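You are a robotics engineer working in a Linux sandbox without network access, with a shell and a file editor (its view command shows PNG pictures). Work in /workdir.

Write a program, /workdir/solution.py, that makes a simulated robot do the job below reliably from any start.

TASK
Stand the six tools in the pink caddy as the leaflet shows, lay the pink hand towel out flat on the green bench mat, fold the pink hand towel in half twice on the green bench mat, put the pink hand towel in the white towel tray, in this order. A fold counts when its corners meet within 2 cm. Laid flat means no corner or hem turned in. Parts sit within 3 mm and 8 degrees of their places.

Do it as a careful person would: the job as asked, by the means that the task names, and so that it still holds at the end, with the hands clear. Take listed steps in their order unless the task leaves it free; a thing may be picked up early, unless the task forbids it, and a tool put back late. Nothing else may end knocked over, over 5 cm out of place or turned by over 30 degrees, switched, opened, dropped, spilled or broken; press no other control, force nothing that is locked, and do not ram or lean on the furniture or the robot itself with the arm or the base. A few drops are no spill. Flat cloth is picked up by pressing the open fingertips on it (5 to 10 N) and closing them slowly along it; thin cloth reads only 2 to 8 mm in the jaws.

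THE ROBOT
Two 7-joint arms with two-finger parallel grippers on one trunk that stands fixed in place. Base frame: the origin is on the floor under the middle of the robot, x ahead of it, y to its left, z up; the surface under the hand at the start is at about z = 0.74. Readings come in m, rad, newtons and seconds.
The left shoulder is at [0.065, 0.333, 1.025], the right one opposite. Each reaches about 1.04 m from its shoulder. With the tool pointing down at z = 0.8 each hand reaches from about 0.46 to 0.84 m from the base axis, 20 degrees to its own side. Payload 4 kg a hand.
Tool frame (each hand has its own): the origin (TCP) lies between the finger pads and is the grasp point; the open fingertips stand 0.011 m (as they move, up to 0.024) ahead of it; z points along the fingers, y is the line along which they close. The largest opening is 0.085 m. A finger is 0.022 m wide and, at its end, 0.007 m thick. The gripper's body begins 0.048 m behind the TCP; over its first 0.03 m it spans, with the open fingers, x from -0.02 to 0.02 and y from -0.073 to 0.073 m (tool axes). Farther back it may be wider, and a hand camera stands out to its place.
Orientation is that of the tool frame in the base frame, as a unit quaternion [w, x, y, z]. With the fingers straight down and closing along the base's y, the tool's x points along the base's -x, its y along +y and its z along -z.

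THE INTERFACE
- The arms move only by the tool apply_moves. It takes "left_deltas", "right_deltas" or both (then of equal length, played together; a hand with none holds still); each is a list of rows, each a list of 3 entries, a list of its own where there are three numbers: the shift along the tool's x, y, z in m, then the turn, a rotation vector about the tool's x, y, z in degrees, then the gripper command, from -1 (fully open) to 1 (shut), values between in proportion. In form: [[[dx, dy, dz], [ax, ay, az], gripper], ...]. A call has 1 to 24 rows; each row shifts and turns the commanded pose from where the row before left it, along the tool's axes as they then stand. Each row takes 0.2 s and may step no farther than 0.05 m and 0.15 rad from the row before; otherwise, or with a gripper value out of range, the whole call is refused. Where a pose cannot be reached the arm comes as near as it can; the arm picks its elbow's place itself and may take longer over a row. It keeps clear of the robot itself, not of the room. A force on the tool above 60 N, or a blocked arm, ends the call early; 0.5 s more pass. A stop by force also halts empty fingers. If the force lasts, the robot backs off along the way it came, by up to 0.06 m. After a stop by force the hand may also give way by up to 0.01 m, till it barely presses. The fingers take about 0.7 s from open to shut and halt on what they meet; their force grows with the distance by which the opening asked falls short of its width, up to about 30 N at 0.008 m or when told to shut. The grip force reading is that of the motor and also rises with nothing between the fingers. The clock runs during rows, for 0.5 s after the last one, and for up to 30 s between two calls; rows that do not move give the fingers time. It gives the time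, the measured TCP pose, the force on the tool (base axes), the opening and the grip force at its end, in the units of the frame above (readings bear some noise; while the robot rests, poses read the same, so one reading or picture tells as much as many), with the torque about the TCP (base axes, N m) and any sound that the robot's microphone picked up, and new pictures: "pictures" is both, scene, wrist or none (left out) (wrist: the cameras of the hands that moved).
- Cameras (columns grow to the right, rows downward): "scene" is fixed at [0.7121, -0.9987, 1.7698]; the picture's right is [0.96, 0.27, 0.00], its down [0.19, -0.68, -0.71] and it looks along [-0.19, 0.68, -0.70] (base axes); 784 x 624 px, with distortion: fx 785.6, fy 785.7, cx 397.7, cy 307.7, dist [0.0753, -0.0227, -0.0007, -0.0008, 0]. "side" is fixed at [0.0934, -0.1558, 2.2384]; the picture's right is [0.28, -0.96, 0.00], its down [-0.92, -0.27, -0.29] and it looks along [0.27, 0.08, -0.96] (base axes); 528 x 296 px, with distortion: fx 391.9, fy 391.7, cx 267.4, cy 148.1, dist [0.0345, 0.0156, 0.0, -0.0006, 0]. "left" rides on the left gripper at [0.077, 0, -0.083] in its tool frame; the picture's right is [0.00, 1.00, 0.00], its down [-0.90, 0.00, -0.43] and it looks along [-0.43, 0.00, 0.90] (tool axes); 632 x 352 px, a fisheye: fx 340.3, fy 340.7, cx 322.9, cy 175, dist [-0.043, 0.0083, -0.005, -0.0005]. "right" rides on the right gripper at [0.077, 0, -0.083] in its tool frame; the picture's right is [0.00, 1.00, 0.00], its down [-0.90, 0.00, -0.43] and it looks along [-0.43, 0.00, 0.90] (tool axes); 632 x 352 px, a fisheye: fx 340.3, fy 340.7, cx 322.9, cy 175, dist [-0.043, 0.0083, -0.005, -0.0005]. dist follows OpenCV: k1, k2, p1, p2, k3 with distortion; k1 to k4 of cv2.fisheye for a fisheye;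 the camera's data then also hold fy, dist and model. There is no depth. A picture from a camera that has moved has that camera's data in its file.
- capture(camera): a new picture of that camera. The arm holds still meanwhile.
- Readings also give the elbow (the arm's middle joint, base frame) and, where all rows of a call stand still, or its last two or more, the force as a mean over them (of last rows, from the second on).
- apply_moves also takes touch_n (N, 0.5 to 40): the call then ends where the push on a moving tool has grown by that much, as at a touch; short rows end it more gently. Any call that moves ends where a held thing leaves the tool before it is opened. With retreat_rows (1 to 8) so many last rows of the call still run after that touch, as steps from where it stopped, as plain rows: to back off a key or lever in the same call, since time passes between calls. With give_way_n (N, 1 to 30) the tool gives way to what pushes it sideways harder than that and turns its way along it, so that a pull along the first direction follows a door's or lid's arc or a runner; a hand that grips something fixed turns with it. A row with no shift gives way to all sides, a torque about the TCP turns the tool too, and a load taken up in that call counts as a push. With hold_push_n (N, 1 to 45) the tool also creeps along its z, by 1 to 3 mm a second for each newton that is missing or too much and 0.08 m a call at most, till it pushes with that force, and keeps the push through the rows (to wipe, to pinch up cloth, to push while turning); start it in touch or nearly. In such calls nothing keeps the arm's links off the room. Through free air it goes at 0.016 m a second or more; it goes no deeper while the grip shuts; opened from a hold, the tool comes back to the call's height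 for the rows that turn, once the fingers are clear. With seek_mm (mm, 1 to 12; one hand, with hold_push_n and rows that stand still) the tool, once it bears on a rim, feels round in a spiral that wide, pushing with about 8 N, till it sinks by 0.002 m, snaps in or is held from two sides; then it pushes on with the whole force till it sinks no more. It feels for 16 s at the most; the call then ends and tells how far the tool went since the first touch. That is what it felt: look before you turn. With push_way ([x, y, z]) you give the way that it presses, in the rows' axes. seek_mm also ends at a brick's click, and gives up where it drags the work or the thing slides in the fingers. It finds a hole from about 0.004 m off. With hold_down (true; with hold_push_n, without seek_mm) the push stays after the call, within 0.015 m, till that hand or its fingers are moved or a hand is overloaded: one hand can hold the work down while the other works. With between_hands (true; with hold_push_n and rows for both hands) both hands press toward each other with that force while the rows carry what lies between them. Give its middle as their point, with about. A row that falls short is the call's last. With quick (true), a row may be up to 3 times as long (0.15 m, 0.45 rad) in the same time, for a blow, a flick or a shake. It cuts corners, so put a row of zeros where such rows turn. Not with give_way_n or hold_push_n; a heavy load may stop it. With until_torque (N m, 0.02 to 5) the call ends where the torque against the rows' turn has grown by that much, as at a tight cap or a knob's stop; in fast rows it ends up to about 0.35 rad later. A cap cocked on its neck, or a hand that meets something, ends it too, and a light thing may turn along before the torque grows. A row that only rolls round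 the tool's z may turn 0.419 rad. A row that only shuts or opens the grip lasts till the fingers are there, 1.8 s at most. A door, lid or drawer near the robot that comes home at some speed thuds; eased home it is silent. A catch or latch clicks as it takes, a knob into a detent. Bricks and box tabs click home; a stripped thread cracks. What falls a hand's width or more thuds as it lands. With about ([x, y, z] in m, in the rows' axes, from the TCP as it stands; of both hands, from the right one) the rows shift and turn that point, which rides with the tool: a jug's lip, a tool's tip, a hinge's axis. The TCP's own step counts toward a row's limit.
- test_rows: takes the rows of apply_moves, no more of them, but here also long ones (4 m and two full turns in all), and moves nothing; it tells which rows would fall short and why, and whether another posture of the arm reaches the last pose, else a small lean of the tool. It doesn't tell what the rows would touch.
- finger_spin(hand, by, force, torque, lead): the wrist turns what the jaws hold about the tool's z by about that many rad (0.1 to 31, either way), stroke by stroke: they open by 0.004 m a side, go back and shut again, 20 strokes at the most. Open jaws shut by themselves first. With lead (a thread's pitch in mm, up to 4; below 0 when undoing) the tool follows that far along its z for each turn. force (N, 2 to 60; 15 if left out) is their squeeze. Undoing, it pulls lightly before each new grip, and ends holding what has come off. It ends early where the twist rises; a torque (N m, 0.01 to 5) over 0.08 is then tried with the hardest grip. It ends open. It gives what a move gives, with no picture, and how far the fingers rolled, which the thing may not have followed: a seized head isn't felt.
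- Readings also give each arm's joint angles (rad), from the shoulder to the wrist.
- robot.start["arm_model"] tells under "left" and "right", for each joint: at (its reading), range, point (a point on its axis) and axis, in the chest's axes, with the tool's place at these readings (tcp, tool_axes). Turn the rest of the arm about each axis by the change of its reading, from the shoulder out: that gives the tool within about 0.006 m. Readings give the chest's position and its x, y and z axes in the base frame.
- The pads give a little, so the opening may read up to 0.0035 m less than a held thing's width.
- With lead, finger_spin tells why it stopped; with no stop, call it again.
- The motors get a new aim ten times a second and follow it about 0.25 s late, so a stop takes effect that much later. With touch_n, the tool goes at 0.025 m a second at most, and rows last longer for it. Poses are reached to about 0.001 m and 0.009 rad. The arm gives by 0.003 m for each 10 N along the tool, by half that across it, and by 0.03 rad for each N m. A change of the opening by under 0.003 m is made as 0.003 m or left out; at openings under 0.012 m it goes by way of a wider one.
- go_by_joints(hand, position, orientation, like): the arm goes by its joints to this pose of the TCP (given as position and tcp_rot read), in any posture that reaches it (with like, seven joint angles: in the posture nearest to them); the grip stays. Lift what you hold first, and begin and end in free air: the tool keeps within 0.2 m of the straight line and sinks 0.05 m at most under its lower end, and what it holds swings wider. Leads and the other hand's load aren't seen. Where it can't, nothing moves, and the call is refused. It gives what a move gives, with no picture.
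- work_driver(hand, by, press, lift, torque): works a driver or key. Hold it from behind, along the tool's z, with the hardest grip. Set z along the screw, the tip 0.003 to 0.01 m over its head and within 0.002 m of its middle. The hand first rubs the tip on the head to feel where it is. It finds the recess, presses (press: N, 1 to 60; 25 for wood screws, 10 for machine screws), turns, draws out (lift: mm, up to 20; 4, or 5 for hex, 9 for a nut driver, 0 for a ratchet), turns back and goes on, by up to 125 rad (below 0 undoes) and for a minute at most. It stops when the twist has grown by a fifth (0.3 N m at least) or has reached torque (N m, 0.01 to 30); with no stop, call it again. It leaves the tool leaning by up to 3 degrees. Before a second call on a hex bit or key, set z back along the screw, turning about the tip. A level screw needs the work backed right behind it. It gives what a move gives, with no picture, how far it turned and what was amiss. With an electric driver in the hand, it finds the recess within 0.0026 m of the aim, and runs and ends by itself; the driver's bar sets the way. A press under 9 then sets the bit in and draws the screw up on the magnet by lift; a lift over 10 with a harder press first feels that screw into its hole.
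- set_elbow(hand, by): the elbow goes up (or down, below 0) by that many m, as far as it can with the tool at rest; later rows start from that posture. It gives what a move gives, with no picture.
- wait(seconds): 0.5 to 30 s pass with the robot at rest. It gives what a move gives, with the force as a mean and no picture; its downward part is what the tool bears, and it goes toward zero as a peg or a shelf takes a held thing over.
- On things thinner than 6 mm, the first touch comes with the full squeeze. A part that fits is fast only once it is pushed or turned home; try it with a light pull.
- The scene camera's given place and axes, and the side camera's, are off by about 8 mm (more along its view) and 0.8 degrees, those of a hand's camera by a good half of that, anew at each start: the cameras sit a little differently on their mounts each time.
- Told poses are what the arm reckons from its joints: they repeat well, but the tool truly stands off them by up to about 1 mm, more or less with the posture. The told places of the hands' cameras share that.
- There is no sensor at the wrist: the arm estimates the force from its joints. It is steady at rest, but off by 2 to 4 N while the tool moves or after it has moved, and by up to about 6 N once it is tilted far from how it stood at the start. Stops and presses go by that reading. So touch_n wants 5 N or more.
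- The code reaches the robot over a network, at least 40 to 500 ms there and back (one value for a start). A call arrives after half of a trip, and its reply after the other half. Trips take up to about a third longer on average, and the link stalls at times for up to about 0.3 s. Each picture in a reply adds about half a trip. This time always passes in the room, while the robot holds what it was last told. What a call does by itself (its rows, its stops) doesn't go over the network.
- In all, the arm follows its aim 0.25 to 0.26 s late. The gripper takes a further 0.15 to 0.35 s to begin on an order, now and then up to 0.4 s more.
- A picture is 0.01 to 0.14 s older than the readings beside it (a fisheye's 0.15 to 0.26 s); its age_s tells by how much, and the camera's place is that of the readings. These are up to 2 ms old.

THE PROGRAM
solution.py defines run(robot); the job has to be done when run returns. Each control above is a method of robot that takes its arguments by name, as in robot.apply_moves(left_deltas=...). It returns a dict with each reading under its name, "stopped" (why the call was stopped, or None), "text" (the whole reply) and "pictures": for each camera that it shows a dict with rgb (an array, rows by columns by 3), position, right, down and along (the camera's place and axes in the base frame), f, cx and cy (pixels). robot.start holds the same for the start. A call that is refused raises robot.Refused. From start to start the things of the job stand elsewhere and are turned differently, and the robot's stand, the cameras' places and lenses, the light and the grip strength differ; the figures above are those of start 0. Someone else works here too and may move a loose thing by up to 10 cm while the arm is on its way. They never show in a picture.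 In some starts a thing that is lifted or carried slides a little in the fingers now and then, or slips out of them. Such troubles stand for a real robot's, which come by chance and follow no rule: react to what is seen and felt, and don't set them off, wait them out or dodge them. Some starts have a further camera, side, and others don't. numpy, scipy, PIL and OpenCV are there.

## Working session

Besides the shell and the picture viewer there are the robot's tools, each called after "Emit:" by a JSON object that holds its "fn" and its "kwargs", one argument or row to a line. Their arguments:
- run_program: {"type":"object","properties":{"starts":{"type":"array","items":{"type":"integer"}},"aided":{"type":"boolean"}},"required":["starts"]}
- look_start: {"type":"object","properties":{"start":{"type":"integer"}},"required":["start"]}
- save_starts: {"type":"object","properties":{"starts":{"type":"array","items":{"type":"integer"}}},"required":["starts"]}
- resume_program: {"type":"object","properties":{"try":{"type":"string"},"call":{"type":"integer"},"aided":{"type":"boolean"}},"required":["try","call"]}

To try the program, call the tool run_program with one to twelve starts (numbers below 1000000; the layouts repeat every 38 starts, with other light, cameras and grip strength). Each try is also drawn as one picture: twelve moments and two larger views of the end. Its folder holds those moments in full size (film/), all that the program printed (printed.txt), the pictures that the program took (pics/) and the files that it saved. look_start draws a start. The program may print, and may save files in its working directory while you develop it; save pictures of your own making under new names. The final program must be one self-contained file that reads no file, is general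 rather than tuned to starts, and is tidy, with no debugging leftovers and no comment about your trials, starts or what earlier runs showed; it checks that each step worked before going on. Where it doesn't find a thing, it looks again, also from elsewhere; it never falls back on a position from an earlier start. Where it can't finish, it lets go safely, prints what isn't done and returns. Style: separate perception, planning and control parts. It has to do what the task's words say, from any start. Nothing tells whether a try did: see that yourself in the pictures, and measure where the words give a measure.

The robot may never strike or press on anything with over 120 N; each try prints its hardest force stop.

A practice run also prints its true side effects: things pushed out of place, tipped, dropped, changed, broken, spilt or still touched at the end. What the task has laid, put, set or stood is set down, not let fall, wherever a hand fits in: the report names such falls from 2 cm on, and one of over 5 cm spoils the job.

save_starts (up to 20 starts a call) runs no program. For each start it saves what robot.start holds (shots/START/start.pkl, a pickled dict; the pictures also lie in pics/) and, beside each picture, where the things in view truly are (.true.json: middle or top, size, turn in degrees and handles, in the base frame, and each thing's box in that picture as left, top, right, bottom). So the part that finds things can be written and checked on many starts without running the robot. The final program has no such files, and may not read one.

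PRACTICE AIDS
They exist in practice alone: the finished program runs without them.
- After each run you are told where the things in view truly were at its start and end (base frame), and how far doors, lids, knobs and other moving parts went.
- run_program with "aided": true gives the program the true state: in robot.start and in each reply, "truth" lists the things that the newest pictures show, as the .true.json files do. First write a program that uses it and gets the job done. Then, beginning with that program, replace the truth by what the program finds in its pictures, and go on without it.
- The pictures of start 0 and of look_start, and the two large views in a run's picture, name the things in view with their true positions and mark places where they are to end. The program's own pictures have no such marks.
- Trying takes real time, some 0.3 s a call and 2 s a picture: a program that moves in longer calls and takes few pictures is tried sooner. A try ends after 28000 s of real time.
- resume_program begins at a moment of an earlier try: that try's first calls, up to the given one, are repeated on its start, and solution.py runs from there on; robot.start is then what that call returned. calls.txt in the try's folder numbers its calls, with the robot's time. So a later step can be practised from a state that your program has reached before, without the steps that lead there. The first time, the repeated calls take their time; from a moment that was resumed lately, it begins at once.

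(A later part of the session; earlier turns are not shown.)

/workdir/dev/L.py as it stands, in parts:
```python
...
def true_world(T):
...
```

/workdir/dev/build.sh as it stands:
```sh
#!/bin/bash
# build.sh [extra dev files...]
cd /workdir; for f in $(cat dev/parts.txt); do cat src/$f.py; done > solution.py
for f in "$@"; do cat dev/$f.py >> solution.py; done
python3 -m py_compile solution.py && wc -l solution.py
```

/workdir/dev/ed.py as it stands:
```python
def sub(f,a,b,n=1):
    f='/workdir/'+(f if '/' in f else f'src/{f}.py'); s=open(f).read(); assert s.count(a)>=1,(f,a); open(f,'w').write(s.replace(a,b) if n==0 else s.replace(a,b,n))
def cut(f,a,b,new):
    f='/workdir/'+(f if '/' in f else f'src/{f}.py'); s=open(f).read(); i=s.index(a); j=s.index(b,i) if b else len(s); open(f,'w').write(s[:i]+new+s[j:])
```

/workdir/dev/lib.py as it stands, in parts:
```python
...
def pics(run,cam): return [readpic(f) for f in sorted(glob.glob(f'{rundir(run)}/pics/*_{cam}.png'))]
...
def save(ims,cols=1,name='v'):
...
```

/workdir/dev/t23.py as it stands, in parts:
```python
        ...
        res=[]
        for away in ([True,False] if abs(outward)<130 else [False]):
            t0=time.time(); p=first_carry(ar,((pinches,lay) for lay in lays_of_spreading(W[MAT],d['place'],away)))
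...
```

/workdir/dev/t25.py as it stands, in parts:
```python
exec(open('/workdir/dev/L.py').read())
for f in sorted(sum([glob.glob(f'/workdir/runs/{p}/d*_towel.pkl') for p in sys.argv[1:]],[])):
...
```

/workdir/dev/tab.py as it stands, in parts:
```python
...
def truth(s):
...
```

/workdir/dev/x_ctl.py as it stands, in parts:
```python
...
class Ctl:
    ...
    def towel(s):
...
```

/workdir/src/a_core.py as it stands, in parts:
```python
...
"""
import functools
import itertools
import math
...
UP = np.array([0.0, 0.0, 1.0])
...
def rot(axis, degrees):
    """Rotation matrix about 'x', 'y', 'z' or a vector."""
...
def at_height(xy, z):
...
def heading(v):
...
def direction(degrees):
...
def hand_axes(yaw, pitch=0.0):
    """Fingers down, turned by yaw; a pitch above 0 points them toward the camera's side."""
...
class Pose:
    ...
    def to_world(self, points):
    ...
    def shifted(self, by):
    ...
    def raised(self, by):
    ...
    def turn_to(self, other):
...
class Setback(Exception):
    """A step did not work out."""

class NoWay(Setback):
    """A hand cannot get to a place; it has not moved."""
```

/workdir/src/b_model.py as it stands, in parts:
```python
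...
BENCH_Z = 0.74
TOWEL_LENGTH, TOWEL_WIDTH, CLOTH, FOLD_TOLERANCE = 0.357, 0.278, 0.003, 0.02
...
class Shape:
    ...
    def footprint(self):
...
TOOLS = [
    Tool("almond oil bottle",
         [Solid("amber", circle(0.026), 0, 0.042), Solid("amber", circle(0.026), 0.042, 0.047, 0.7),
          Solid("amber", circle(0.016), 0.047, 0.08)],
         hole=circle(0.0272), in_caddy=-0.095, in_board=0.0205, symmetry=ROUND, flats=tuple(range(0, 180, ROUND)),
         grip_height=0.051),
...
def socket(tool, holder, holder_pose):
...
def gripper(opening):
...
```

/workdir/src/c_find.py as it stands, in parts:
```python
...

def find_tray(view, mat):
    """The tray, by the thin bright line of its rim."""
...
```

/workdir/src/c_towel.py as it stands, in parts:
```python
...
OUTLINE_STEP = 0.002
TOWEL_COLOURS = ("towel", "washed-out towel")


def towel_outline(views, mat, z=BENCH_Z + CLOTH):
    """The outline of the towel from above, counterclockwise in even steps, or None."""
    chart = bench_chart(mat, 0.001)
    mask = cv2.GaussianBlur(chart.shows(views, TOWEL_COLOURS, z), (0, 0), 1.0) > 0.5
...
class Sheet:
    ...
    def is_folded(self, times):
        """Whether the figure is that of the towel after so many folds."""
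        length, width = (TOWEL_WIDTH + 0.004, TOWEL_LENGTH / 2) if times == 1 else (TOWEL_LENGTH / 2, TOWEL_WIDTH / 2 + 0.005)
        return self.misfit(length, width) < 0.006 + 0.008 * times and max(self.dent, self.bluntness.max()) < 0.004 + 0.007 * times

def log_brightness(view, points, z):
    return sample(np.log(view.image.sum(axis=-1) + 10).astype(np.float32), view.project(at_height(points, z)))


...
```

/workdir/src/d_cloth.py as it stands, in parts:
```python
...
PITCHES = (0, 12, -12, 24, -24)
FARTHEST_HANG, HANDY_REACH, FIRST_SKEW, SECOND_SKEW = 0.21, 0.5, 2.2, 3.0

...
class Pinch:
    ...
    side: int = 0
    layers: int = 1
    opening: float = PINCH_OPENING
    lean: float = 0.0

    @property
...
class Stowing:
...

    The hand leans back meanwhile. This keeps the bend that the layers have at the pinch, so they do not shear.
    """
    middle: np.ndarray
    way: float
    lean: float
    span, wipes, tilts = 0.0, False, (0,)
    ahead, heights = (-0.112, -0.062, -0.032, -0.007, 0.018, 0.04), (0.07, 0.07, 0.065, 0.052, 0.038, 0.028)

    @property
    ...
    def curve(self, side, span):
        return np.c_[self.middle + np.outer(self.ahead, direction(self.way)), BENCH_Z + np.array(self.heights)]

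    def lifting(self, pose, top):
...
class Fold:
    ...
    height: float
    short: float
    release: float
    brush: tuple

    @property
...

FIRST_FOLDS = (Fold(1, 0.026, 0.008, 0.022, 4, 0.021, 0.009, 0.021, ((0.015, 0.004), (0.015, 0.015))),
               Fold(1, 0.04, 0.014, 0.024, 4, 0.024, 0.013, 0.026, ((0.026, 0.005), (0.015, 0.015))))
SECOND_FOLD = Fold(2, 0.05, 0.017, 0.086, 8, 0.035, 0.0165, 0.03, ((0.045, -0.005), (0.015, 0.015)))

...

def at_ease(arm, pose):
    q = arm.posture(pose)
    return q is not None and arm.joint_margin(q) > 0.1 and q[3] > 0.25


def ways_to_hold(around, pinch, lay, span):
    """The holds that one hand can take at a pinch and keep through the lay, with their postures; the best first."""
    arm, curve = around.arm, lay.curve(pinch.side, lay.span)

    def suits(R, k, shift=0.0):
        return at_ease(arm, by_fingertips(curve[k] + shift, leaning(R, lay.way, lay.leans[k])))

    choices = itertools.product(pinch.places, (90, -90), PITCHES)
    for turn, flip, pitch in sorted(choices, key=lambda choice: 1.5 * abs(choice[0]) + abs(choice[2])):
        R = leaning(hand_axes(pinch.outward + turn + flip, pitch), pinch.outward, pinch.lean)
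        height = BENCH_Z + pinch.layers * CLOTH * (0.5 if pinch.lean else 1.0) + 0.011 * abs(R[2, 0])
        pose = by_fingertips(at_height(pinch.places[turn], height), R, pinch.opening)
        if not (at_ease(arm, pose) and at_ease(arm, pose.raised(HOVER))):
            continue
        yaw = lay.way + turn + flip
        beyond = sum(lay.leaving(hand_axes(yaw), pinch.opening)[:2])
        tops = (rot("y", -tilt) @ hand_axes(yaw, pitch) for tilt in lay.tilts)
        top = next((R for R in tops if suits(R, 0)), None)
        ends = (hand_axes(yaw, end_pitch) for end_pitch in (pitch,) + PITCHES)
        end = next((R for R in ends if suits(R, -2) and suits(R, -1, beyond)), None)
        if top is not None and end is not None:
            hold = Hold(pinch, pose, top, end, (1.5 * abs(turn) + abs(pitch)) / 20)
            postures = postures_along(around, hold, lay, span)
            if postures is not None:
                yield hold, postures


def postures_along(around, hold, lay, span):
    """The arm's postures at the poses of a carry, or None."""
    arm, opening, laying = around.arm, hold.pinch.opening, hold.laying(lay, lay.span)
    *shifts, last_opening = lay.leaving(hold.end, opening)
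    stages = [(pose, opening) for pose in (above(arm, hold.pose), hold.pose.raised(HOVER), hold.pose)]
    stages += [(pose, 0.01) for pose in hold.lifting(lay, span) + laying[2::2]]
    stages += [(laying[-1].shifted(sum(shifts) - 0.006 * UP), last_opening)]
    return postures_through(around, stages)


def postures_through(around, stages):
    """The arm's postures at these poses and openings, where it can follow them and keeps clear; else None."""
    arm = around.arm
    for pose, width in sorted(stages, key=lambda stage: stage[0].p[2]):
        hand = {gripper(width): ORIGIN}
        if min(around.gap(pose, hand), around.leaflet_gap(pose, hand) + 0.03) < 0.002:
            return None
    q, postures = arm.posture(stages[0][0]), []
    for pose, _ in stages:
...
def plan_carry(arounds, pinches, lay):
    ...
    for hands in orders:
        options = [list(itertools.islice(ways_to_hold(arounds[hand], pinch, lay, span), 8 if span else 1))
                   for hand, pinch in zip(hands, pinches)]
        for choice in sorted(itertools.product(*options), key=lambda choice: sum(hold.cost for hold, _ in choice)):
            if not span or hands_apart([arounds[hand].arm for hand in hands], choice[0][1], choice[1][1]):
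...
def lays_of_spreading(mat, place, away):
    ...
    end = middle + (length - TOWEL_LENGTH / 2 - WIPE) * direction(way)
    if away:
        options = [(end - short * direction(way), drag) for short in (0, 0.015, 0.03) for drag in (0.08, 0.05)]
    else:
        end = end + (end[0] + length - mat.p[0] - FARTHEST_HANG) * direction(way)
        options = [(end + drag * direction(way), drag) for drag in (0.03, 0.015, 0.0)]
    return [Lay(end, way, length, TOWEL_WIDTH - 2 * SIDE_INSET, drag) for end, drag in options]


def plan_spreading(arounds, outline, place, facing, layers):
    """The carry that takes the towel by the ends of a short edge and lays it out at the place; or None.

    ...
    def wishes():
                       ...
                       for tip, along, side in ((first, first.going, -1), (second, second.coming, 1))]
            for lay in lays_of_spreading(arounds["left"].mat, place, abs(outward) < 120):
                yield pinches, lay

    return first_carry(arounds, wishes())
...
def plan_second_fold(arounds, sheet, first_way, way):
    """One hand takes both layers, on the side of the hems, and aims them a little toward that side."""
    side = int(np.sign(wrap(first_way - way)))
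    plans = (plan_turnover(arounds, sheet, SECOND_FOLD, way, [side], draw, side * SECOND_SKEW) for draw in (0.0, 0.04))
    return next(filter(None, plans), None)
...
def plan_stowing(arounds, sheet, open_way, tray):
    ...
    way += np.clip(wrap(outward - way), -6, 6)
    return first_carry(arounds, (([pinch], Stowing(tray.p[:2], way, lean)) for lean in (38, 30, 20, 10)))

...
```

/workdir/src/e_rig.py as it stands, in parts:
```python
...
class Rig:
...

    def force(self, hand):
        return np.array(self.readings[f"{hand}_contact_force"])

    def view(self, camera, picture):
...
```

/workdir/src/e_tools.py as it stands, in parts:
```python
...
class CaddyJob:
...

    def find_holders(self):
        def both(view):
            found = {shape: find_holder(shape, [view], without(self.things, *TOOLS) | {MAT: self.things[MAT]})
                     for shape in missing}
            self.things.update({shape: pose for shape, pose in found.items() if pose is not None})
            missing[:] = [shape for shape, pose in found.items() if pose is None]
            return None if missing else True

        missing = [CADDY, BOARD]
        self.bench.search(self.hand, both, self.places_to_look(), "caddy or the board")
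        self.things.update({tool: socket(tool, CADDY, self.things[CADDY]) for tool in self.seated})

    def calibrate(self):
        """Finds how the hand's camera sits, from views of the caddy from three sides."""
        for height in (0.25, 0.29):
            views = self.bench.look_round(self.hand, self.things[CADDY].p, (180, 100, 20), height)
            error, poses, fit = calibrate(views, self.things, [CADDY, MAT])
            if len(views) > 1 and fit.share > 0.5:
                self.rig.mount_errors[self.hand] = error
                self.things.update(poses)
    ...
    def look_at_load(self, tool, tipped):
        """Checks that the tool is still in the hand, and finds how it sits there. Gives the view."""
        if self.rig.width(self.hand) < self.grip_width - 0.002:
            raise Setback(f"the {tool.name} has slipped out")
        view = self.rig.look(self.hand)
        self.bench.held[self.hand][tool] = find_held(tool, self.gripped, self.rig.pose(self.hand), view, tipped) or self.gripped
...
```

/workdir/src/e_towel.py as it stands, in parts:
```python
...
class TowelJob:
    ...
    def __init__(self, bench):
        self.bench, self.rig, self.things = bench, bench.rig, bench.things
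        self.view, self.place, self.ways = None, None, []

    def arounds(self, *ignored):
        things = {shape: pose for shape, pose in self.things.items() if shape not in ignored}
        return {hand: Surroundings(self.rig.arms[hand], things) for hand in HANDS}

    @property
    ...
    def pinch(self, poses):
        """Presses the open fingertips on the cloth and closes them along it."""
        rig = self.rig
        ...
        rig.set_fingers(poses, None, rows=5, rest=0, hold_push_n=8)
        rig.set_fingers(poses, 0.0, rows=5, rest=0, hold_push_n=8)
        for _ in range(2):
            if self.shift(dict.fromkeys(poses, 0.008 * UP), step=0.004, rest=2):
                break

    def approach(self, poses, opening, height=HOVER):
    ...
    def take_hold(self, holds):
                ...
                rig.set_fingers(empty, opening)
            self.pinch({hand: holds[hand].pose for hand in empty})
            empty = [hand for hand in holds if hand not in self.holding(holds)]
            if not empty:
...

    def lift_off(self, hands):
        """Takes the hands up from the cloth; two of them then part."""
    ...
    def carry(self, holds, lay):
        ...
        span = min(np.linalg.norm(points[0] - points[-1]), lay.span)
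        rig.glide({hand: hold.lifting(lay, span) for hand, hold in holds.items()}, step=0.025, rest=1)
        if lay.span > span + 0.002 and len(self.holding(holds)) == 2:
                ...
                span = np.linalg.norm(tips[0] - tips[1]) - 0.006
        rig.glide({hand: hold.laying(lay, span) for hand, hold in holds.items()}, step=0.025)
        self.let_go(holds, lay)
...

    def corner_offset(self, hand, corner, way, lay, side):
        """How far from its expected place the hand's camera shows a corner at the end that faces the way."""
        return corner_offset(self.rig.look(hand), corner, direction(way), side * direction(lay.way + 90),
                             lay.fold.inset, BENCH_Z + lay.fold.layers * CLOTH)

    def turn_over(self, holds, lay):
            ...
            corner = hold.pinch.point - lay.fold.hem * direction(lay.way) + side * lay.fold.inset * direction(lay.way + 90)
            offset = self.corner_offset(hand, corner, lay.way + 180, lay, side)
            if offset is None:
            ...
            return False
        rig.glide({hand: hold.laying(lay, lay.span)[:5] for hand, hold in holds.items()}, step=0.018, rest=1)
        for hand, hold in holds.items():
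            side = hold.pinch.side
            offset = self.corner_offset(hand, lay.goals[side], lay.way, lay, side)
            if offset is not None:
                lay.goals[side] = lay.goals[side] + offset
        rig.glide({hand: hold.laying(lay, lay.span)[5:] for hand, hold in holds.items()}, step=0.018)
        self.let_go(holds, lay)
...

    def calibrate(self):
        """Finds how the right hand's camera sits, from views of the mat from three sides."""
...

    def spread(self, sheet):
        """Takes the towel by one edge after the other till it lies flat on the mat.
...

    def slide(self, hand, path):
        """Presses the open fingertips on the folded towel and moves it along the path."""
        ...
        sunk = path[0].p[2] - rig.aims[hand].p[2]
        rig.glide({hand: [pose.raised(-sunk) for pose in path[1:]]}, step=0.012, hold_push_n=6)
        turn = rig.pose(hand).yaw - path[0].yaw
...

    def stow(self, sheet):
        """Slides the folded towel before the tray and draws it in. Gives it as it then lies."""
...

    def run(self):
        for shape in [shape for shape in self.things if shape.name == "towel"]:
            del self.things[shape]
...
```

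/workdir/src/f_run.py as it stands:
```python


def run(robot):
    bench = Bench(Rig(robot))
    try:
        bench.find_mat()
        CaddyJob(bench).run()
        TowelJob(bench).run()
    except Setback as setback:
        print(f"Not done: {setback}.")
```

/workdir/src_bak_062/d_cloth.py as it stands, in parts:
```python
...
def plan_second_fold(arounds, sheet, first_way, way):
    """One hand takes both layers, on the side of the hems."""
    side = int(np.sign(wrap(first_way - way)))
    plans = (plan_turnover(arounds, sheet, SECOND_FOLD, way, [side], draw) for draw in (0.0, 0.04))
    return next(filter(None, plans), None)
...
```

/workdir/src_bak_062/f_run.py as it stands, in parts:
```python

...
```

View /workdir/view/v.png

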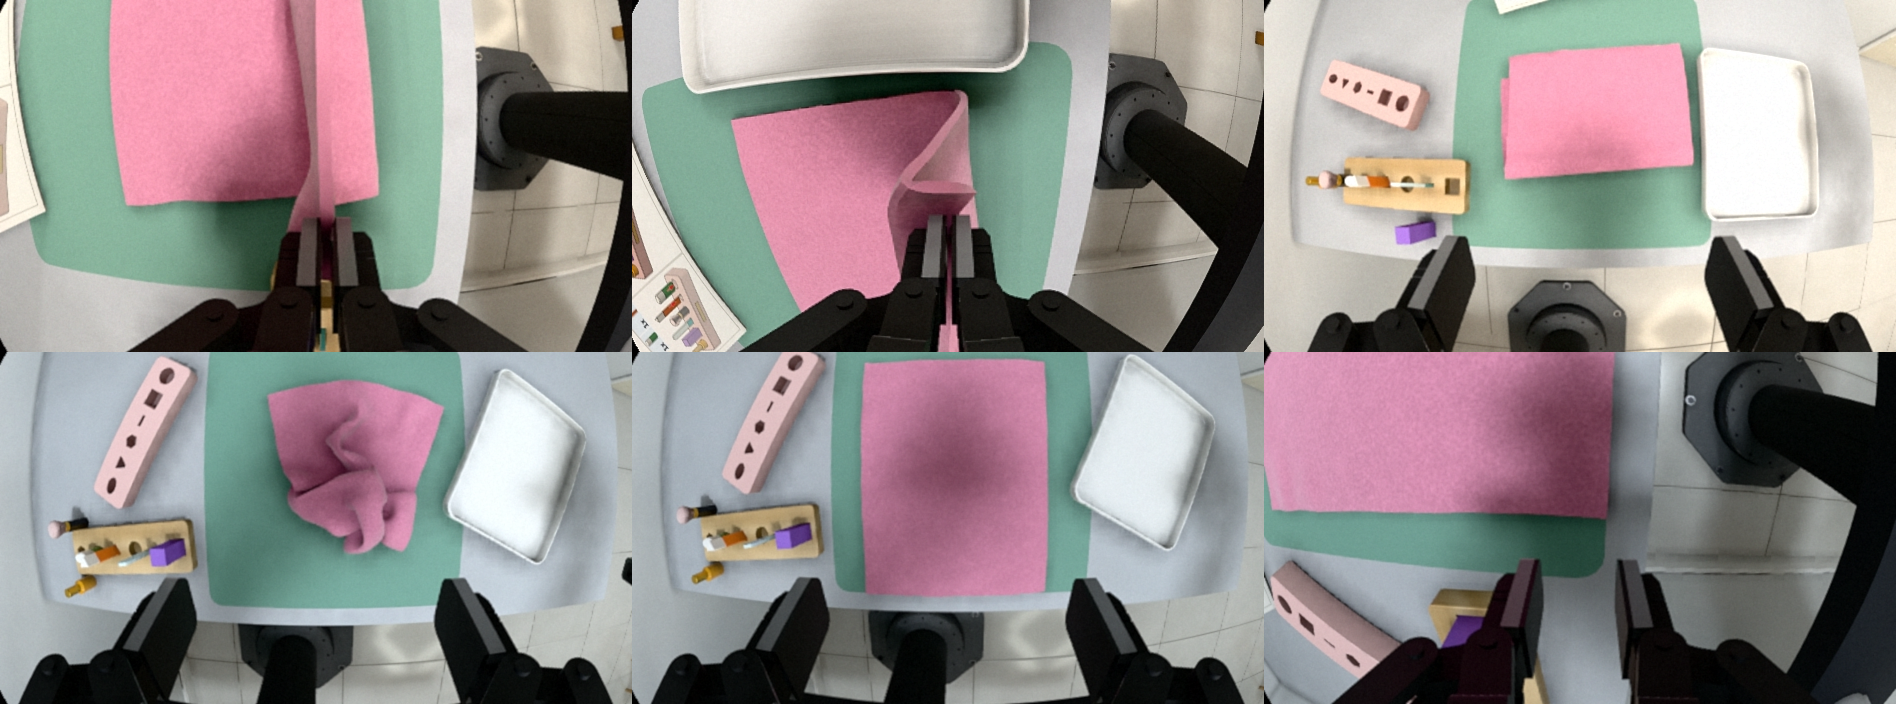

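```bash
cd /workdir && grep -n "COLOURS" -A16 src/b_model.py | head -30; cat > dev/t26.py <<'EOF'
exec(open('/workdir/dev/L.py').read())
P=pics('014_start42','left'); g=View(P[0]).grey; V=[View(p,None,g) for p in P[1:5]]
W=true_world(truth(4)); col=CADDY.solids[0].colour; ims=[]
for v in V[:3]:
    pts=W[CADDY].to_world(at_height(np.mgrid[-.09:.09:.01,-.02:.021:.04].reshape(2,-1).T,CADDY.height))
    print(np.exp(v.grey),[np.percentile(sample(t.astype(np.float32),v.project(pts)),[10,50,90]).round(2) for t in v.image_tones])
save([v.rgb for v in V[:3]]+[np.repeat((v.match(col)*255).astype(np.uint8)[...,None],3,2) for v in V[:3]],3)
EOF
timeout 100 python3 dev/t26.py
```

```text
15:COLOURS = {
16-    "mat": ((136, 172), (0.14, 0.6), (0.15, 1.7)),
17-    "towel": ((-36, -7), (0.25, 1.1), (0.1, 2.0)),
18-    "washed-out towel": ((-62, -22), (0.1, 0.34), (0.9, 2.0)),
19-    "caddy": ((-5, 20), (0.12, 0.42), (0.4, 2.2)),
20-    "wood": ((29, 46), (0.24, 0.64), (0.35, 1.8)),
21-    "amber": ((34.5, 52), (0.63, 1.1), (0.25, 1.9)),
22-    "orange": ((16, 33.5), (0.6, 1.1), (0.25, 1.9)),
23-    "purple": ((-102, -50), (0.28, 1.1), (0.05, 2.2)),
24-    "green": ((56, 128), (0.42, 1.1), (0.1, 1.0)),
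25-    "teal": ((52, 178), (0.14, 0.75), (0.1, 0.9)),
26-    "glass": ((60, 205), (0.04, 0.16), (0.5, 2.0)),
27-    "bristle": ((-4, 29), (0.11, 0.55), (0.3, 1.8)),
28-    "black": (None, (-1.0, 1.1), (-1.0, 0.33)),
29-    "white": (None, (-1.0, 0.23), (0.55, 2.5)),
30-}
31-
[162.3754 163.9788 163.6359] [array([4.18, 7.13, 9.5 ]), array([0.19, 0.21, 0.24]), array([0.88, 1.04, 1.26])]
[153.0861 154.5978 154.2745] [array([0.  , 4.69, 6.91]), array([0.  , 0.18, 0.21]), array([0.  , 1.34, 1.5 ])]
[144.7929 146.2227 145.9169] [array([3.96, 6.72, 9.05]), array([0.19, 0.21, 0.24]), array([1.03, 1.29, 1.5 ])]
```

View /workdir/view/v.png

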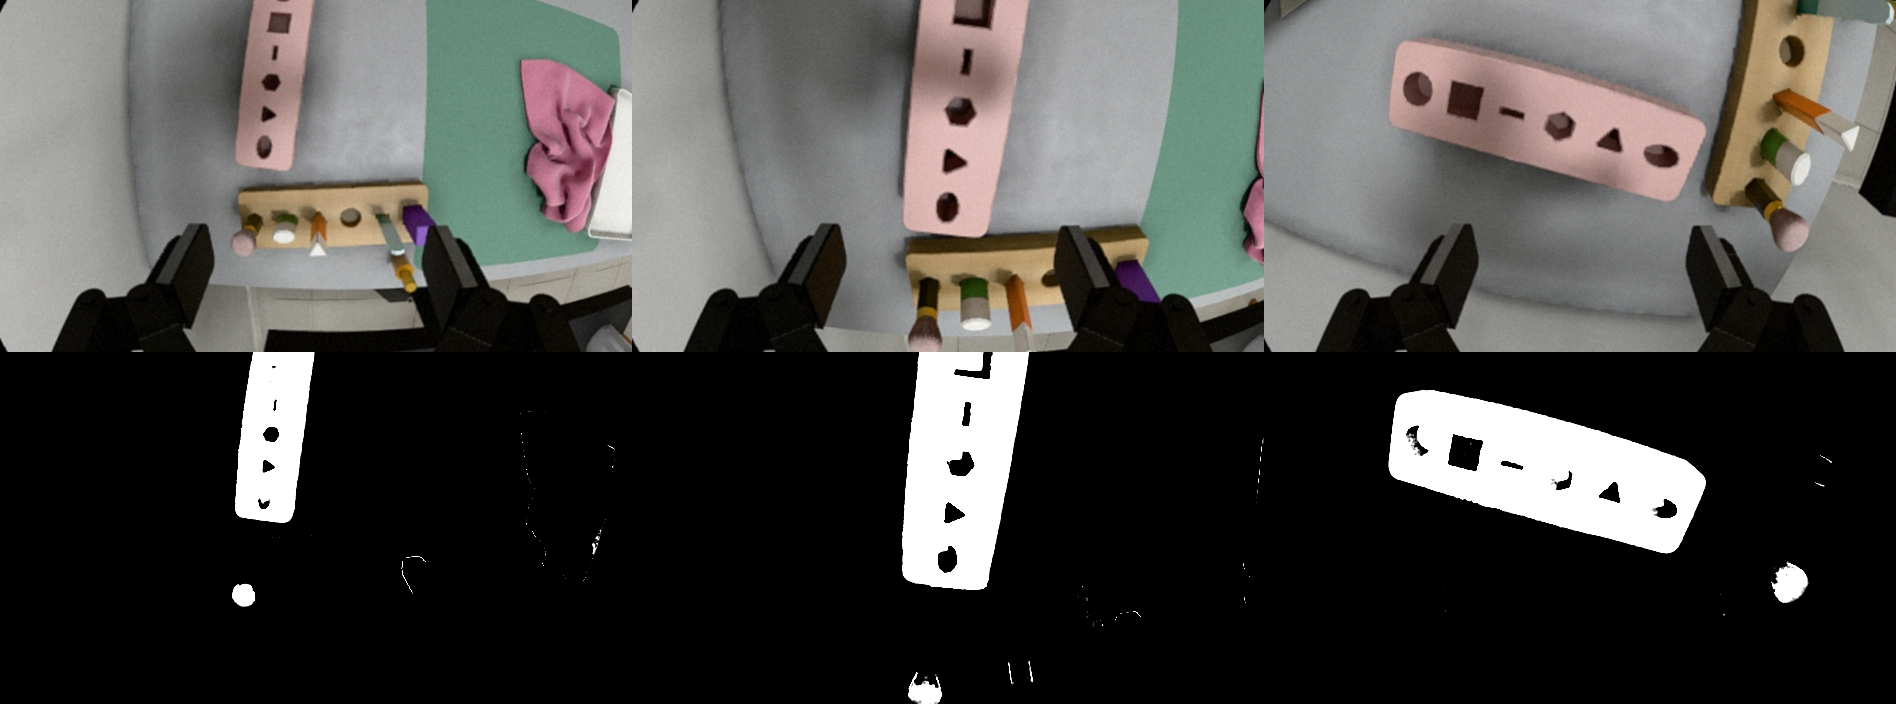

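```bash
cd /workdir && python3 - <<'EOF'
exec(open('/workdir/dev/ed.py').read())
# ---- perception
sub('c_find','''def find_tray(view, mat):''','''def shows_both_ends(view, shape, pose):
    ends = np.outer([-1, 1], [shape.footprint[:, 0].max() + 0.01, 0, 0]) + UP * shape.height
    return view.covers(pose.to_world(ends)).min() > 0.5


def find_tray(view, mat):''')
cut('c_towel','''        length, width = (TOWEL_WIDTH + 0.004''','\n\ndef log_brightness','''        sides, leeway, dent = FOLDED_FIGURES[times]
        return self.misfit(*sides) < leeway and max(self.dent, self.bluntness.max()) < dent
''')
sub('c_towel','''TOWEL_COLOURS = ("towel", "washed-out towel")
''','''TOWEL_COLOURS = ("towel", "washed-out towel")

# After one fold and after two: the sides of the outline, how far they may be off, and how deep a dent may be.
FOLDED_FIGURES = {1: ((TOWEL_WIDTH + 0.004, TOWEL_LENGTH / 2 - 0.003), 0.012, 0.014),
                  2: ((TOWEL_LENGTH / 2 + 0.002, TOWEL_WIDTH / 2), 0.019, 0.022)}
''')
# ---- planning
sub('d_cloth','FARTHEST_HANG, HANDY_REACH, FIRST_SKEW, SECOND_SKEW = 0.21, 0.5, 2.2, 3.0','FARTHEST_HANG, HANDY_REACH, FIRST_SKEW = 0.21, 0.5, 1.8')
sub('d_cloth','''on the side of the hems, and aims them a little toward that side."""''','''on the side of the hems."""''')
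sub('d_cloth','[side], draw, side * SECOND_SKEW) for','[side], draw) for')
sub('d_cloth','''    The hand leans back meanwhile. This keeps the bend that the layers have at the pinch, so they do not shear.
    """
    middle: np.ndarray
    way: float
    lean: float
    span, wipes, tilts = 0.0, False, (0,)
    ahead, heights = (-0.112, -0.062, -0.032, -0.007, 0.018, 0.04), (0.07, 0.07, 0.065, 0.052, 0.038, 0.028)
''','''    The hand leans back meanwhile. This keeps the bend that the layers have at the pinch, so they do not shear.
    """
    start: np.ndarray
    middle: np.ndarray
    way: float
    lean: float
    span, wipes, tilts = 0.0, False, (0,)
''')
sub('d_cloth','''        return np.c_[self.middle + np.outer(self.ahead, direction(self.way)), BENCH_Z + np.array(self.heights)]
''','''        ahead = np.maximum([-0.112, -0.062, -0.032, -0.007, 0.018, 0.04], (self.start - self.middle) @ direction(self.way))
        heights = np.array([0.07, 0.07, 0.065, 0.052, 0.038, 0.028])
        return np.c_[self.middle + np.outer(ahead, direction(self.way)), BENCH_Z + heights]
''')
sub('d_cloth','Stowing(tray.p[:2], way, lean)','Stowing(point, tray.p[:2], way, lean)')
sub('d_cloth','''def at_ease(arm, pose):
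    q = arm.posture(pose)
    return q is not None and arm.joint_margin(q) > 0.1 and q[3] > 0.25
''','''def at_ease(arm, pose):
    q = arm.posture(pose)
    return q is not None and arm.joint_margin(q) > 0.1 and q[3] > 0.25


def has_room(around, pose, opening):
    hand = {gripper(opening): ORIGIN}
    return min(around.gap(pose, hand), around.leaflet_gap(pose, hand) + 0.03) > 0.002
''')
cut('d_cloth','''    arm, curve = around.arm, lay.curve(pinch.side, lay.span)
''','''def postures_along(''','''    arm, curve = around.arm, lay.curve(pinch.side, lay.span)

    def on_curve(R, k):
        return by_fingertips(curve[k], leaning(R, lay.way, lay.leans[k]))

    @functools.cache
    def suits_end(yaw, pitch):
        R = hand_axes(yaw, pitch)
        last, opening = left_at(lay, on_curve(R, -1), R, pinch.opening)
        return has_room(around, last, opening) and at_ease(arm, last) and at_ease(arm, on_curve(R, -2))

    choices = itertools.product(pinch.places, (90, -90), PITCHES)
    for turn, flip, pitch in sorted(choices, key=lambda choice: 1.5 * abs(choice[0]) + abs(choice[2])):
        yaw = lay.way + turn + flip
        end = next((hand_axes(yaw, last) for last in (pitch,) + PITCHES if suits_end(yaw, last)), None)
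        R = leaning(hand_axes(pinch.outward + turn + flip, pitch), pinch.outward, pinch.lean)
        height = BENCH_Z + pinch.layers * CLOTH * (0.5 if pinch.lean else 1.0) + 0.011 * abs(R[2, 0])
        pose = by_fingertips(at_height(pinch.places[turn], height), R, pinch.opening)
        if end is None or not (has_room(around, pose, pinch.opening) and at_ease(arm, pose)):
            continue
        tops = (rot("y", -tilt) @ hand_axes(yaw, pitch) for tilt in lay.tilts)
        top = next((R for R in tops if at_ease(arm, on_curve(R, 0))), None)
        if top is not None and at_ease(arm, pose.raised(HOVER)):
            hold = Hold(pinch, pose, top, end, (1.5 * abs(turn) + abs(pitch)) / 20)
            postures = postures_along(around, hold, lay, span)
            if postures is not None:
                yield hold, postures


def left_at(lay, end, R, opening):
    """The hand's pose and opening once it has let go at the end of a lay, pressing a little."""
    *shifts, last_opening = lay.leaving(R, opening)
    return end.shifted(sum(shifts) - 0.006 * UP), last_opening


''')
sub('d_cloth','''    *shifts, last_opening = lay.leaving(hold.end, opening)
    stages = [(pose, opening)''','''    stages = [(pose, opening)''')
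sub('d_cloth','''    stages += [(laying[-1].shifted(sum(shifts) - 0.006 * UP), last_opening)]
    return postures_through(around, stages)
''','''    return postures_through(around, stages + [left_at(lay, laying[-1], hold.end, opening)])
''')
sub('d_cloth','''    for pose, width in sorted(stages, key=lambda stage: stage[0].p[2]):
        hand = {gripper(width): ORIGIN}
        if min(around.gap(pose, hand), around.leaflet_gap(pose, hand) + 0.03) < 0.002:
            return None
''','''    if not all(has_room(around, pose, opening) for pose, opening in stages):
        return None
''')
sub('d_cloth','''        options = [list(itertools.islice(ways_to_hold(arounds[hand], pinch, lay, span), 8 if span else 1))
                   for hand, pinch in zip(hands, pinches)]
''','''        holds = [ways_to_hold(arounds[hand], pinch, lay, span) for hand, pinch in zip(hands, pinches)]
        best = list(itertools.takewhile(bool, (next(more, None) for more in holds)))
        if len(best) < len(holds):
            continue
        options = [[first, *itertools.islice(more, 7 if span else 0)] for first, more in zip(best, holds)]
''')
cut('d_cloth','''    if away:
        options = [(end - short''','''def plan_spreading(''','''    if away:
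        options = [(end - short * direction(way), drag) for short, drag in ((0, 0.08), (0, 0.05), (0.025, 0.05))]
    else:
        end = end + (end[0] + length - mat.p[0] - FARTHEST_HANG) * direction(way)
        options = [(end + drag * direction(way), drag) for drag in (0.03, 0.015, 0.0)]
    return [Lay(end + beside * direction(turn + 90), way, length, TOWEL_WIDTH - 2 * SIDE_INSET, drag)
            for beside in (0, 0.014, -0.014) for end, drag in options]


''')
sub('d_cloth','''            for lay in lays_of_spreading(arounds["left"].mat, place, abs(outward) < 120):
                yield pinches, lay
''','''            for away in [True] * (abs(outward) < 120) + [False] * (abs(outward) > 60):
                yield from ((pinches, lay) for lay in lays_of_spreading(arounds["left"].mat, place, away))
''')
sub('d_cloth','''    short: float
    release: float
    brush: tuple
''','''    short: float
    release: float
    brush: tuple
''')
# ---- rig
sub('e_rig','''    def force(self, hand):
        return np.array(self.readings[f"{hand}_contact_force"])
''','''    def grips(self, hand):
        return self.readings[f"{hand}_finger_force"] > 4 and self.width(hand) > 0.0004

    def has_slipped(self):
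        """Whether the last call ended because something slid from the fingers."""
        return "left the" in (self.readings["stopped"] or "")
''')
cut('e_tools','    def find_holders(self):','    def calibrate(self):','''    def find_holders(self):
        """Looks from one place after another till the caddy and the board have each been seen whole."""
        missing, places, yaws = [CADDY, BOARD], self.places_to_look(), [90, 180, 135, 45]
        while missing and places:
            view = self.bench.look_at(self.hand, *places.pop(0), 0.42, 12)
            for shape in list(missing) if view else []:
                pose = find_holder(shape, [view], without(self.things, *TOOLS) | {MAT: self.things[MAT]})
                if pose is None:
                    continue
                self.things[shape] = pose
                if shows_both_ends(view, shape, pose) or not yaws:
                    missing.remove(shape)
                else:
                    places.insert(0, (pose.p, yaws.pop(0)))
        if missing:
            raise Setback(f"the {missing[0].name} was not found")
        self.things.update({tool: socket(tool, CADDY, self.things[CADDY]) for tool in self.seated})

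''')
sub('e_tools','''        if self.rig.width(self.hand) < self.grip_width - 0.002:
            held.clear()
''','''        if not self.rig.grips(self.hand):
            held.clear()
''')
sub('e_tools','''    def run(self):
        self.bench.park''','''    def undone(self):
        return [f"standing the {tool.name} in the caddy" for tool in TOOLS if tool not in self.seated]

    def run(self):
        self.bench.park''')
# ---- towel control
sub('e_towel','''        self.view, self.place, self.ways = None, None, []
''','''        self.view, self.place, self.ways, self.second_way, self.steps_done = None, None, [], None, 0
''')
sub('e_towel','''    def arounds(self, *ignored):
        things = {shape: pose for shape, pose in self.things.items() if shape not in ignored}
        return {hand: Surroundings(self.rig.arms[hand], things) for hand in HANDS}
''','''    def arounds(self):
        return {hand: Surroundings(self.rig.arms[hand], self.things) for hand in HANDS}
''')
sub('e_towel','''        """Presses the open fingertips on the cloth and closes them along it."""''','''        """Presses the open fingertips on the cloth and closes them along it. False if they were halted."""''')
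sub('e_towel','''        rig.set_fingers(poses, 0.0, rows=5, rest=0, hold_push_n=8)
        for _ in range(2):
            if self.shift(dict.fromkeys(poses, 0.008 * UP), step=0.004, rest=2):
                break
''','''        if not rig.set_fingers(poses, 0.0, rows=5, rest=0, hold_push_n=8):
            return False
        for _ in range(2):
            if self.shift(dict.fromkeys(poses, 0.008 * UP), step=0.004, rest=2):
                break
        return True
''')
sub('e_towel','''            self.pinch({hand: holds[hand].pose for hand in empty})
''','''            if not self.pinch({hand: holds[hand].pose for hand in empty}):
                break
''')
sub('e_towel','''    def lift_off(self, hands):''','''    def follow(self, paths, **manner):
        """Takes the hands along the paths; where cloth slides from the fingers, they go on from there."""
        rig, first = self.rig, min(paths)
        for _ in range(4):
            if rig.glide(paths, **manner) or not rig.has_slipped():
                return
            now = rig.pose(first)
            passed = np.argmin([np.linalg.norm(np.r_[pose.p - now.p, 0.1 * now.turn_to(pose)]) for pose in paths[first]])
            paths = {hand: path[passed:] for hand, path in paths.items()}

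    def lift_off(self, hands):''')
sub('e_towel','rig.glide({hand: hold.lifting(lay, span) for','self.follow({hand: hold.lifting(lay, span) for')
sub('e_towel','rig.glide({hand: hold.laying(lay, span) for hand','self.follow({hand: hold.laying(lay, span) for hand')
sub('e_towel','rig.glide({hand: hold.laying(lay, lay.span)[:5]','self.follow({hand: hold.laying(lay, lay.span)[:5]')
sub('e_towel','rig.glide({hand: hold.laying(lay, lay.span)[5:]','self.follow({hand: hold.laying(lay, lay.span)[5:]')
sub('e_towel','rig.glide({hand: [pose.raised(-sunk) for pose in path[1:]]}','self.follow({hand: [pose.raised(-sunk) for pose in path[1:]]}')
sub('e_towel','''    def corner_offset(self, hand, corner, way, lay, side):''','''    def corner_offset(self, hand, corner, way, lay, side, height):''')
sub('e_towel','lay.fold.inset, BENCH_Z + lay.fold.layers * CLOTH)','lay.fold.inset, BENCH_Z + height)')
sub('e_towel','self.corner_offset(hand, corner, lay.way + 180, lay, side)','self.corner_offset(hand, corner, lay.way + 180, lay, side, lay.fold.thickness)')
sub('e_towel','self.corner_offset(hand, lay.goals[side], lay.way, lay, side)','self.corner_offset(hand, lay.goals[side], lay.way, lay, side, lay.fold.layers * CLOTH)')
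sub('d_cloth','''    layers: int
    opening: float
    hem: float''','''    layers: int
    thickness: float
    opening: float
    hem: float''')
sub('d_cloth','Fold(1, 0.026,','Fold(1, CLOTH, 0.026,'); sub('d_cloth','Fold(1, 0.04,','Fold(1, CLOTH, 0.04,'); sub('d_cloth','Fold(2, 0.05,','Fold(2, 4 * CLOTH, 0.05,')
cut('e_towel','    def spread(self, sheet):','    def slide(self, hand, path):','''    def spread(self, sheet, anew=False):
        """Takes the towel by one edge after the other till it lies flat on the mat; anew, at least once.

        Where it is folded, only its top layer is taken. Where a carry has changed nothing, one hand lifts
        the corner that was the thinner in the grip.
        """
        idle, facing, self.steps_done = 0, heading(sum(map(direction, self.ways))) if self.ways else 0.0, 0
        for carries in range(14):
            if (carries or not anew) and self.lies_flat(sheet):
                self.ways, self.steps_done = [], 1
                return sheet
            wish = (self.arounds(), sheet.outline, self.place, facing, 2 ** len(self.ways))
            plan = len(self.ways) < 2 and idle < 1 and plan_spreading(*wish) or plan_drawing_out(*wish)
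            if plan is None:
                raise Setback("the towel cannot be gripped where it lies")
            (holds, lay), self.ways = plan, []
            widths = self.carry(holds, lay)
            before, sheet = sheet, self.look()
            unchanged = len(widths) == 2 and abs(sheet.share - before.share) < 0.04
            idle = idle + (0.4 if sheet.share > 0.95 else 1.0) if unchanged else 0
            facing = lay.way + (45 * holds[min(widths, key=widths.get)].pinch.side if idle >= 1 else 180)
        raise Setback("the towel does not lie flat")

    def fold_once(self, sheet):
        """Folds the flat towel. Gives it as it then lies."""
        for fold in FIRST_FOLDS[:1] + FIRST_FOLDS:
            plan = plan_folding(self.arounds(), sheet, fold)
            if plan is None:
                raise Setback("the towel cannot be folded where it lies")
            (holds, lay), self.second_way = plan
            if self.turn_over(holds, lay):
                self.ways = [lay.way]
                return self.look()
            sheet = self.spread(self.look())
        raise Setback("the towel's hem could not be gripped")

    def fold_again(self, sheet):
        """Folds the once folded towel, if its edge can be gripped. Gives it as it then lies."""
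        plans = (plan_second_fold(self.arounds(), sheet, self.ways[0], self.second_way + turn) for turn in (0, 180))
        plan = next(filter(None, plans), None)
        if plan is None:
            raise Setback("the towel cannot be folded a second time where it lies")
        if self.turn_over(*plan):
            self.ways.append(plan[1].way)
        return self.look()

    def is_neat(self, sheet):
        """Whether the towel lies as it was folded, with its corners together."""
        if not self.ways or not sheet.is_folded(len(self.ways)) or has_flap(self.view, sheet, self.top):
            return False
        return len(self.ways) == 1 or corner_spread(self.view, sheet, *self.ways[::-1], self.top) < FOLD_TOLERANCE

''')
cut('e_towel','    def stow(self, sheet):','','''    def stow(self, sheet, lined_up):
        """Slides the folded towel before the tray or, once it is lined up there, draws it in. Gives it as it then lies."""
        tray = self.things[TRAY]
        plan = plan_stowing(self.arounds(), sheet, self.ways[1], tray) if lined_up else None
        if plan:
            self.carry(*plan)
            return self.look(tray.p[:2], "right" if tray.p[1] < -0.15 else "left")
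        slide = plan_lining_up(self.arounds(), sheet, *self.ways, tray, self.place[0])
        if slide is None:
            raise Setback("the folded towel cannot be brought to the tray")
        self.slide(*slide)
        return self.look((slide[1][-1].p[:2] + tray.p[:2]) / 2)

    def advance(self, sheet, anew):
        """Does the step that the towel's state calls for. Gives the towel as it then lies."""
        if anew or not self.is_neat(sheet):
            self.beginnings += 1
            if self.beginnings > 4:
                raise GivenUp("the towel's corners do not come together")
            return self.fold_once(self.spread(sheet, anew))
        if len(self.ways) == 1:
            return self.fold_again(sheet)
        lined_up, self.steps_done = self.steps_done == 2, 2
        return self.stow(sheet, lined_up)

    def is_stowed(self, sheet):
        if len(self.ways) < 2:
            return False
        self.find_tray()
        return off_footprint(TRAY, self.things[TRAY], sheet.outline).max() < 0 and self.is_neat(sheet)

    def put_back(self):
        """Lowers what is still pinched to the bench and lets go of it."""
        rig = self.rig
        hands = [hand for hand in HANDS if rig.grips(hand)]
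        if hands:
            self.shift({hand: (BENCH_Z + 0.035 - rig.pose(hand).p[2]) * UP for hand in hands}, step=0.01, touch_n=8)
            rig.set_fingers(hands, PINCH_OPENING, rows=3)
            self.lift_off(hands)

    def undone(self):
        return ["laying the towel out flat", "folding it twice", "putting it in the tray"][self.steps_done:]

    def run(self):
        """Goes step by step. A step that fails is tried once more, and then the towel is spread anew."""
        for shape in [shape for shape in self.things if shape.name == "towel"]:
            del self.things[shape]
        self.calibrate()
        sheet, failures = self.look(), 0
        self.things[MAT] = find_mat([self.view]) or self.things[MAT]
        self.find_tray()
        self.place = plan_spread_place(self.things)
        for _ in range(24):
            try:
                sheet, failures = self.advance(sheet or self.look(), failures > 1), 0
                if self.is_stowed(sheet):
                    self.steps_done = 3
                    return
            except GivenUp:
                raise
            except Setback:
                sheet, failures = None, failures + 1
                self.put_back()
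        raise Setback("the towel did not get into the tray")
''')
sub('e_towel','self.second_way, self.steps_done = None, None, [], None, 0\n','self.second_way = None, None, [], None\n        self.steps_done, self.beginnings = 0, 0\n')
sub('a_core','''class NoWay(Setback):''','''class GivenUp(Setback):
    """A step has failed too often to be tried again."""


class NoWay(Setback):''')
sub('a_core','import functools\n','import contextlib\nimport functools\n')
open('/workdir/src/f_run.py','w').write('''

def run(robot):
    bench = Bench(Rig(robot))
    jobs = [CaddyJob(bench), TowelJob(bench)]
    try:
        bench.find_mat()
        for job in jobs:
            job.run()
    except Setback as setback:
        print(f"Stopped, as {setback}. Not done: {'; '.join(step for job in jobs for step in job.undone())}.")
        for job in jobs:
            with contextlib.suppress(Setback):
                job.put_back()
    for hand in HANDS if MAT in bench.things else ():
        with contextlib.suppress(Setback):
            bench.park(hand)
''')
EOF
dev/build.sh; grep -n "\.force(" src/*.py; grep -h "SLIP\|left the" runs/067_start*/log.txt | cut -c150-330 | head -3; grep -h "left the" runs/067_start81/calls.txt | head -2
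sed -i 's/for away in (\[True,False\] if abs(outward)<130 else \[False\]):/for away in [True]*(abs(outward)<120)+[False]*(abs(outward)>60):/' dev/t23.py
(timeout 100 python3 -u dev/t23.py 067_start89 1 2 5 > /tmp/a.txt 2>&1 &) ; timeout 100 python3 -u dev/t23.py 067_start89 3 4 6 2>&1 | cut -c1-220; cat /tmp/a.txt | cut -c1-220
```

```text
2640 solution.py
 the held thing left the tool; 
0.1952, 0.7685] e=[0. 0. 0.] [0. 0. 0.] F=[-0.4, -1.2, 2.0] w=0.0116 gf=0.1 stopped in row 4 (right hand): the held thing left the tool; 
e held thing left the tool; 
d083_towel.pkl mat [ 0.58 -0.07] [([383, -172], 115), ([453, -256], 87), ([582, -176], 138), ([655, 31], 99), ([400, 112], 90)]
   merit 0.111 len 0.284 out 177 angles 90 115 ['l-94 r-108 1.6s']
   merit 0.101 len 0.268 out 72 angles 99 90 ['r156 l135 6.1s', 'None 18.7s']
   merit 0.044 len 0.219 out -19 angles 138 99 ['r70 l35 7.9s']
   merit 0.020 len 0.152 out -58 angles 87 138 ['r35 l168 7.1s']
d103_towel.pkl mat [ 0.58 -0.07] [([376, -175], 133), ([533, -246], 102), ([589, -133], 154), ([655, 20], 98), ([398, 106], 88), ([370, -138], 153)]
   merit 0.116 len 0.293 out -25 angles 102 98 ['None 6.9s']
   merit 0.096 len 0.271 out 72 angles 98 88 ['r153 l141 7.1s', 'None 18.4s']
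   merit 0.082 len 0.282 out 176 angles 88 133 ['l-88 r-69 1.9s']
   merit 0.057 len 0.246 out 173 angles 88 153 ['l-88 r-113 1.7s']
d152_towel.pkl mat [ 0.58 -0.07] [([348, -46], 87), ([687, -142], 124), ([793, -25], 94), ([428, 56], 131)]
   merit 0.029 len 0.158 out -42 angles 124 94 ['None 10.6s']
   merit 0.019 len 0.129 out 142 angles 131 87 ['l-128 r50 2.0s']
d040_towel.pkl mat [ 0.58 -0.07] [([397, -192], 102), ([433, -213], 122), ([622, 2], 114), ([403, 112], 88), ([383, -61], 156), ([371, -141], 101)]
   merit 0.112 len 0.255 out 173 angles 88 101 ['l-95 r-116 1.8s']
   merit 0.057 len 0.245 out 63 angles 114 88 ['r141 l134 7.2s', 'None 20.3s']
   merit 0.023 len 0.287 out -41 angles 122 114 ['r-171 l35 8.3s']
   merit 0.015 len 0.174 out 173 angles 88 156 ['l-95 r78 1.9s']
d061_towel.pkl mat [ 0.58 -0.07] [([380, -177], 125), ([439, -213], 114), ([500, -206], 115), ([638, 47], 87), ([402, 114], 86)]
   merit 0.105 len 0.246 out 74 angles 87 86 ['r164 l-47 6.9s', 'l164 r-167 2.1s']
   merit 0.096 len 0.292 out 176 angles 86 125 ['l-93 r-97 1.6s']
   merit 0.074 len 0.288 out -29 angles 115 87 ['r40 l31 7.4s']
   merit -0.037 len 0.123 out -104 angles 125 115 ['None 10.5s', 'l-62 r156 2.0s']
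d127_towel.pkl mat [ 0.58 -0.07] [([697, -170], 113), ([796, -84], 87), ([607, 78], 130), ([353, -46], 88)]
   merit 0.063 len 0.249 out 49 angles 87 130 ['None 6.1s']
   merit 0.044 len 0.282 out 116 angles 130 88 ['None 11.4s', 'l-162 r-135 1.6s']
```

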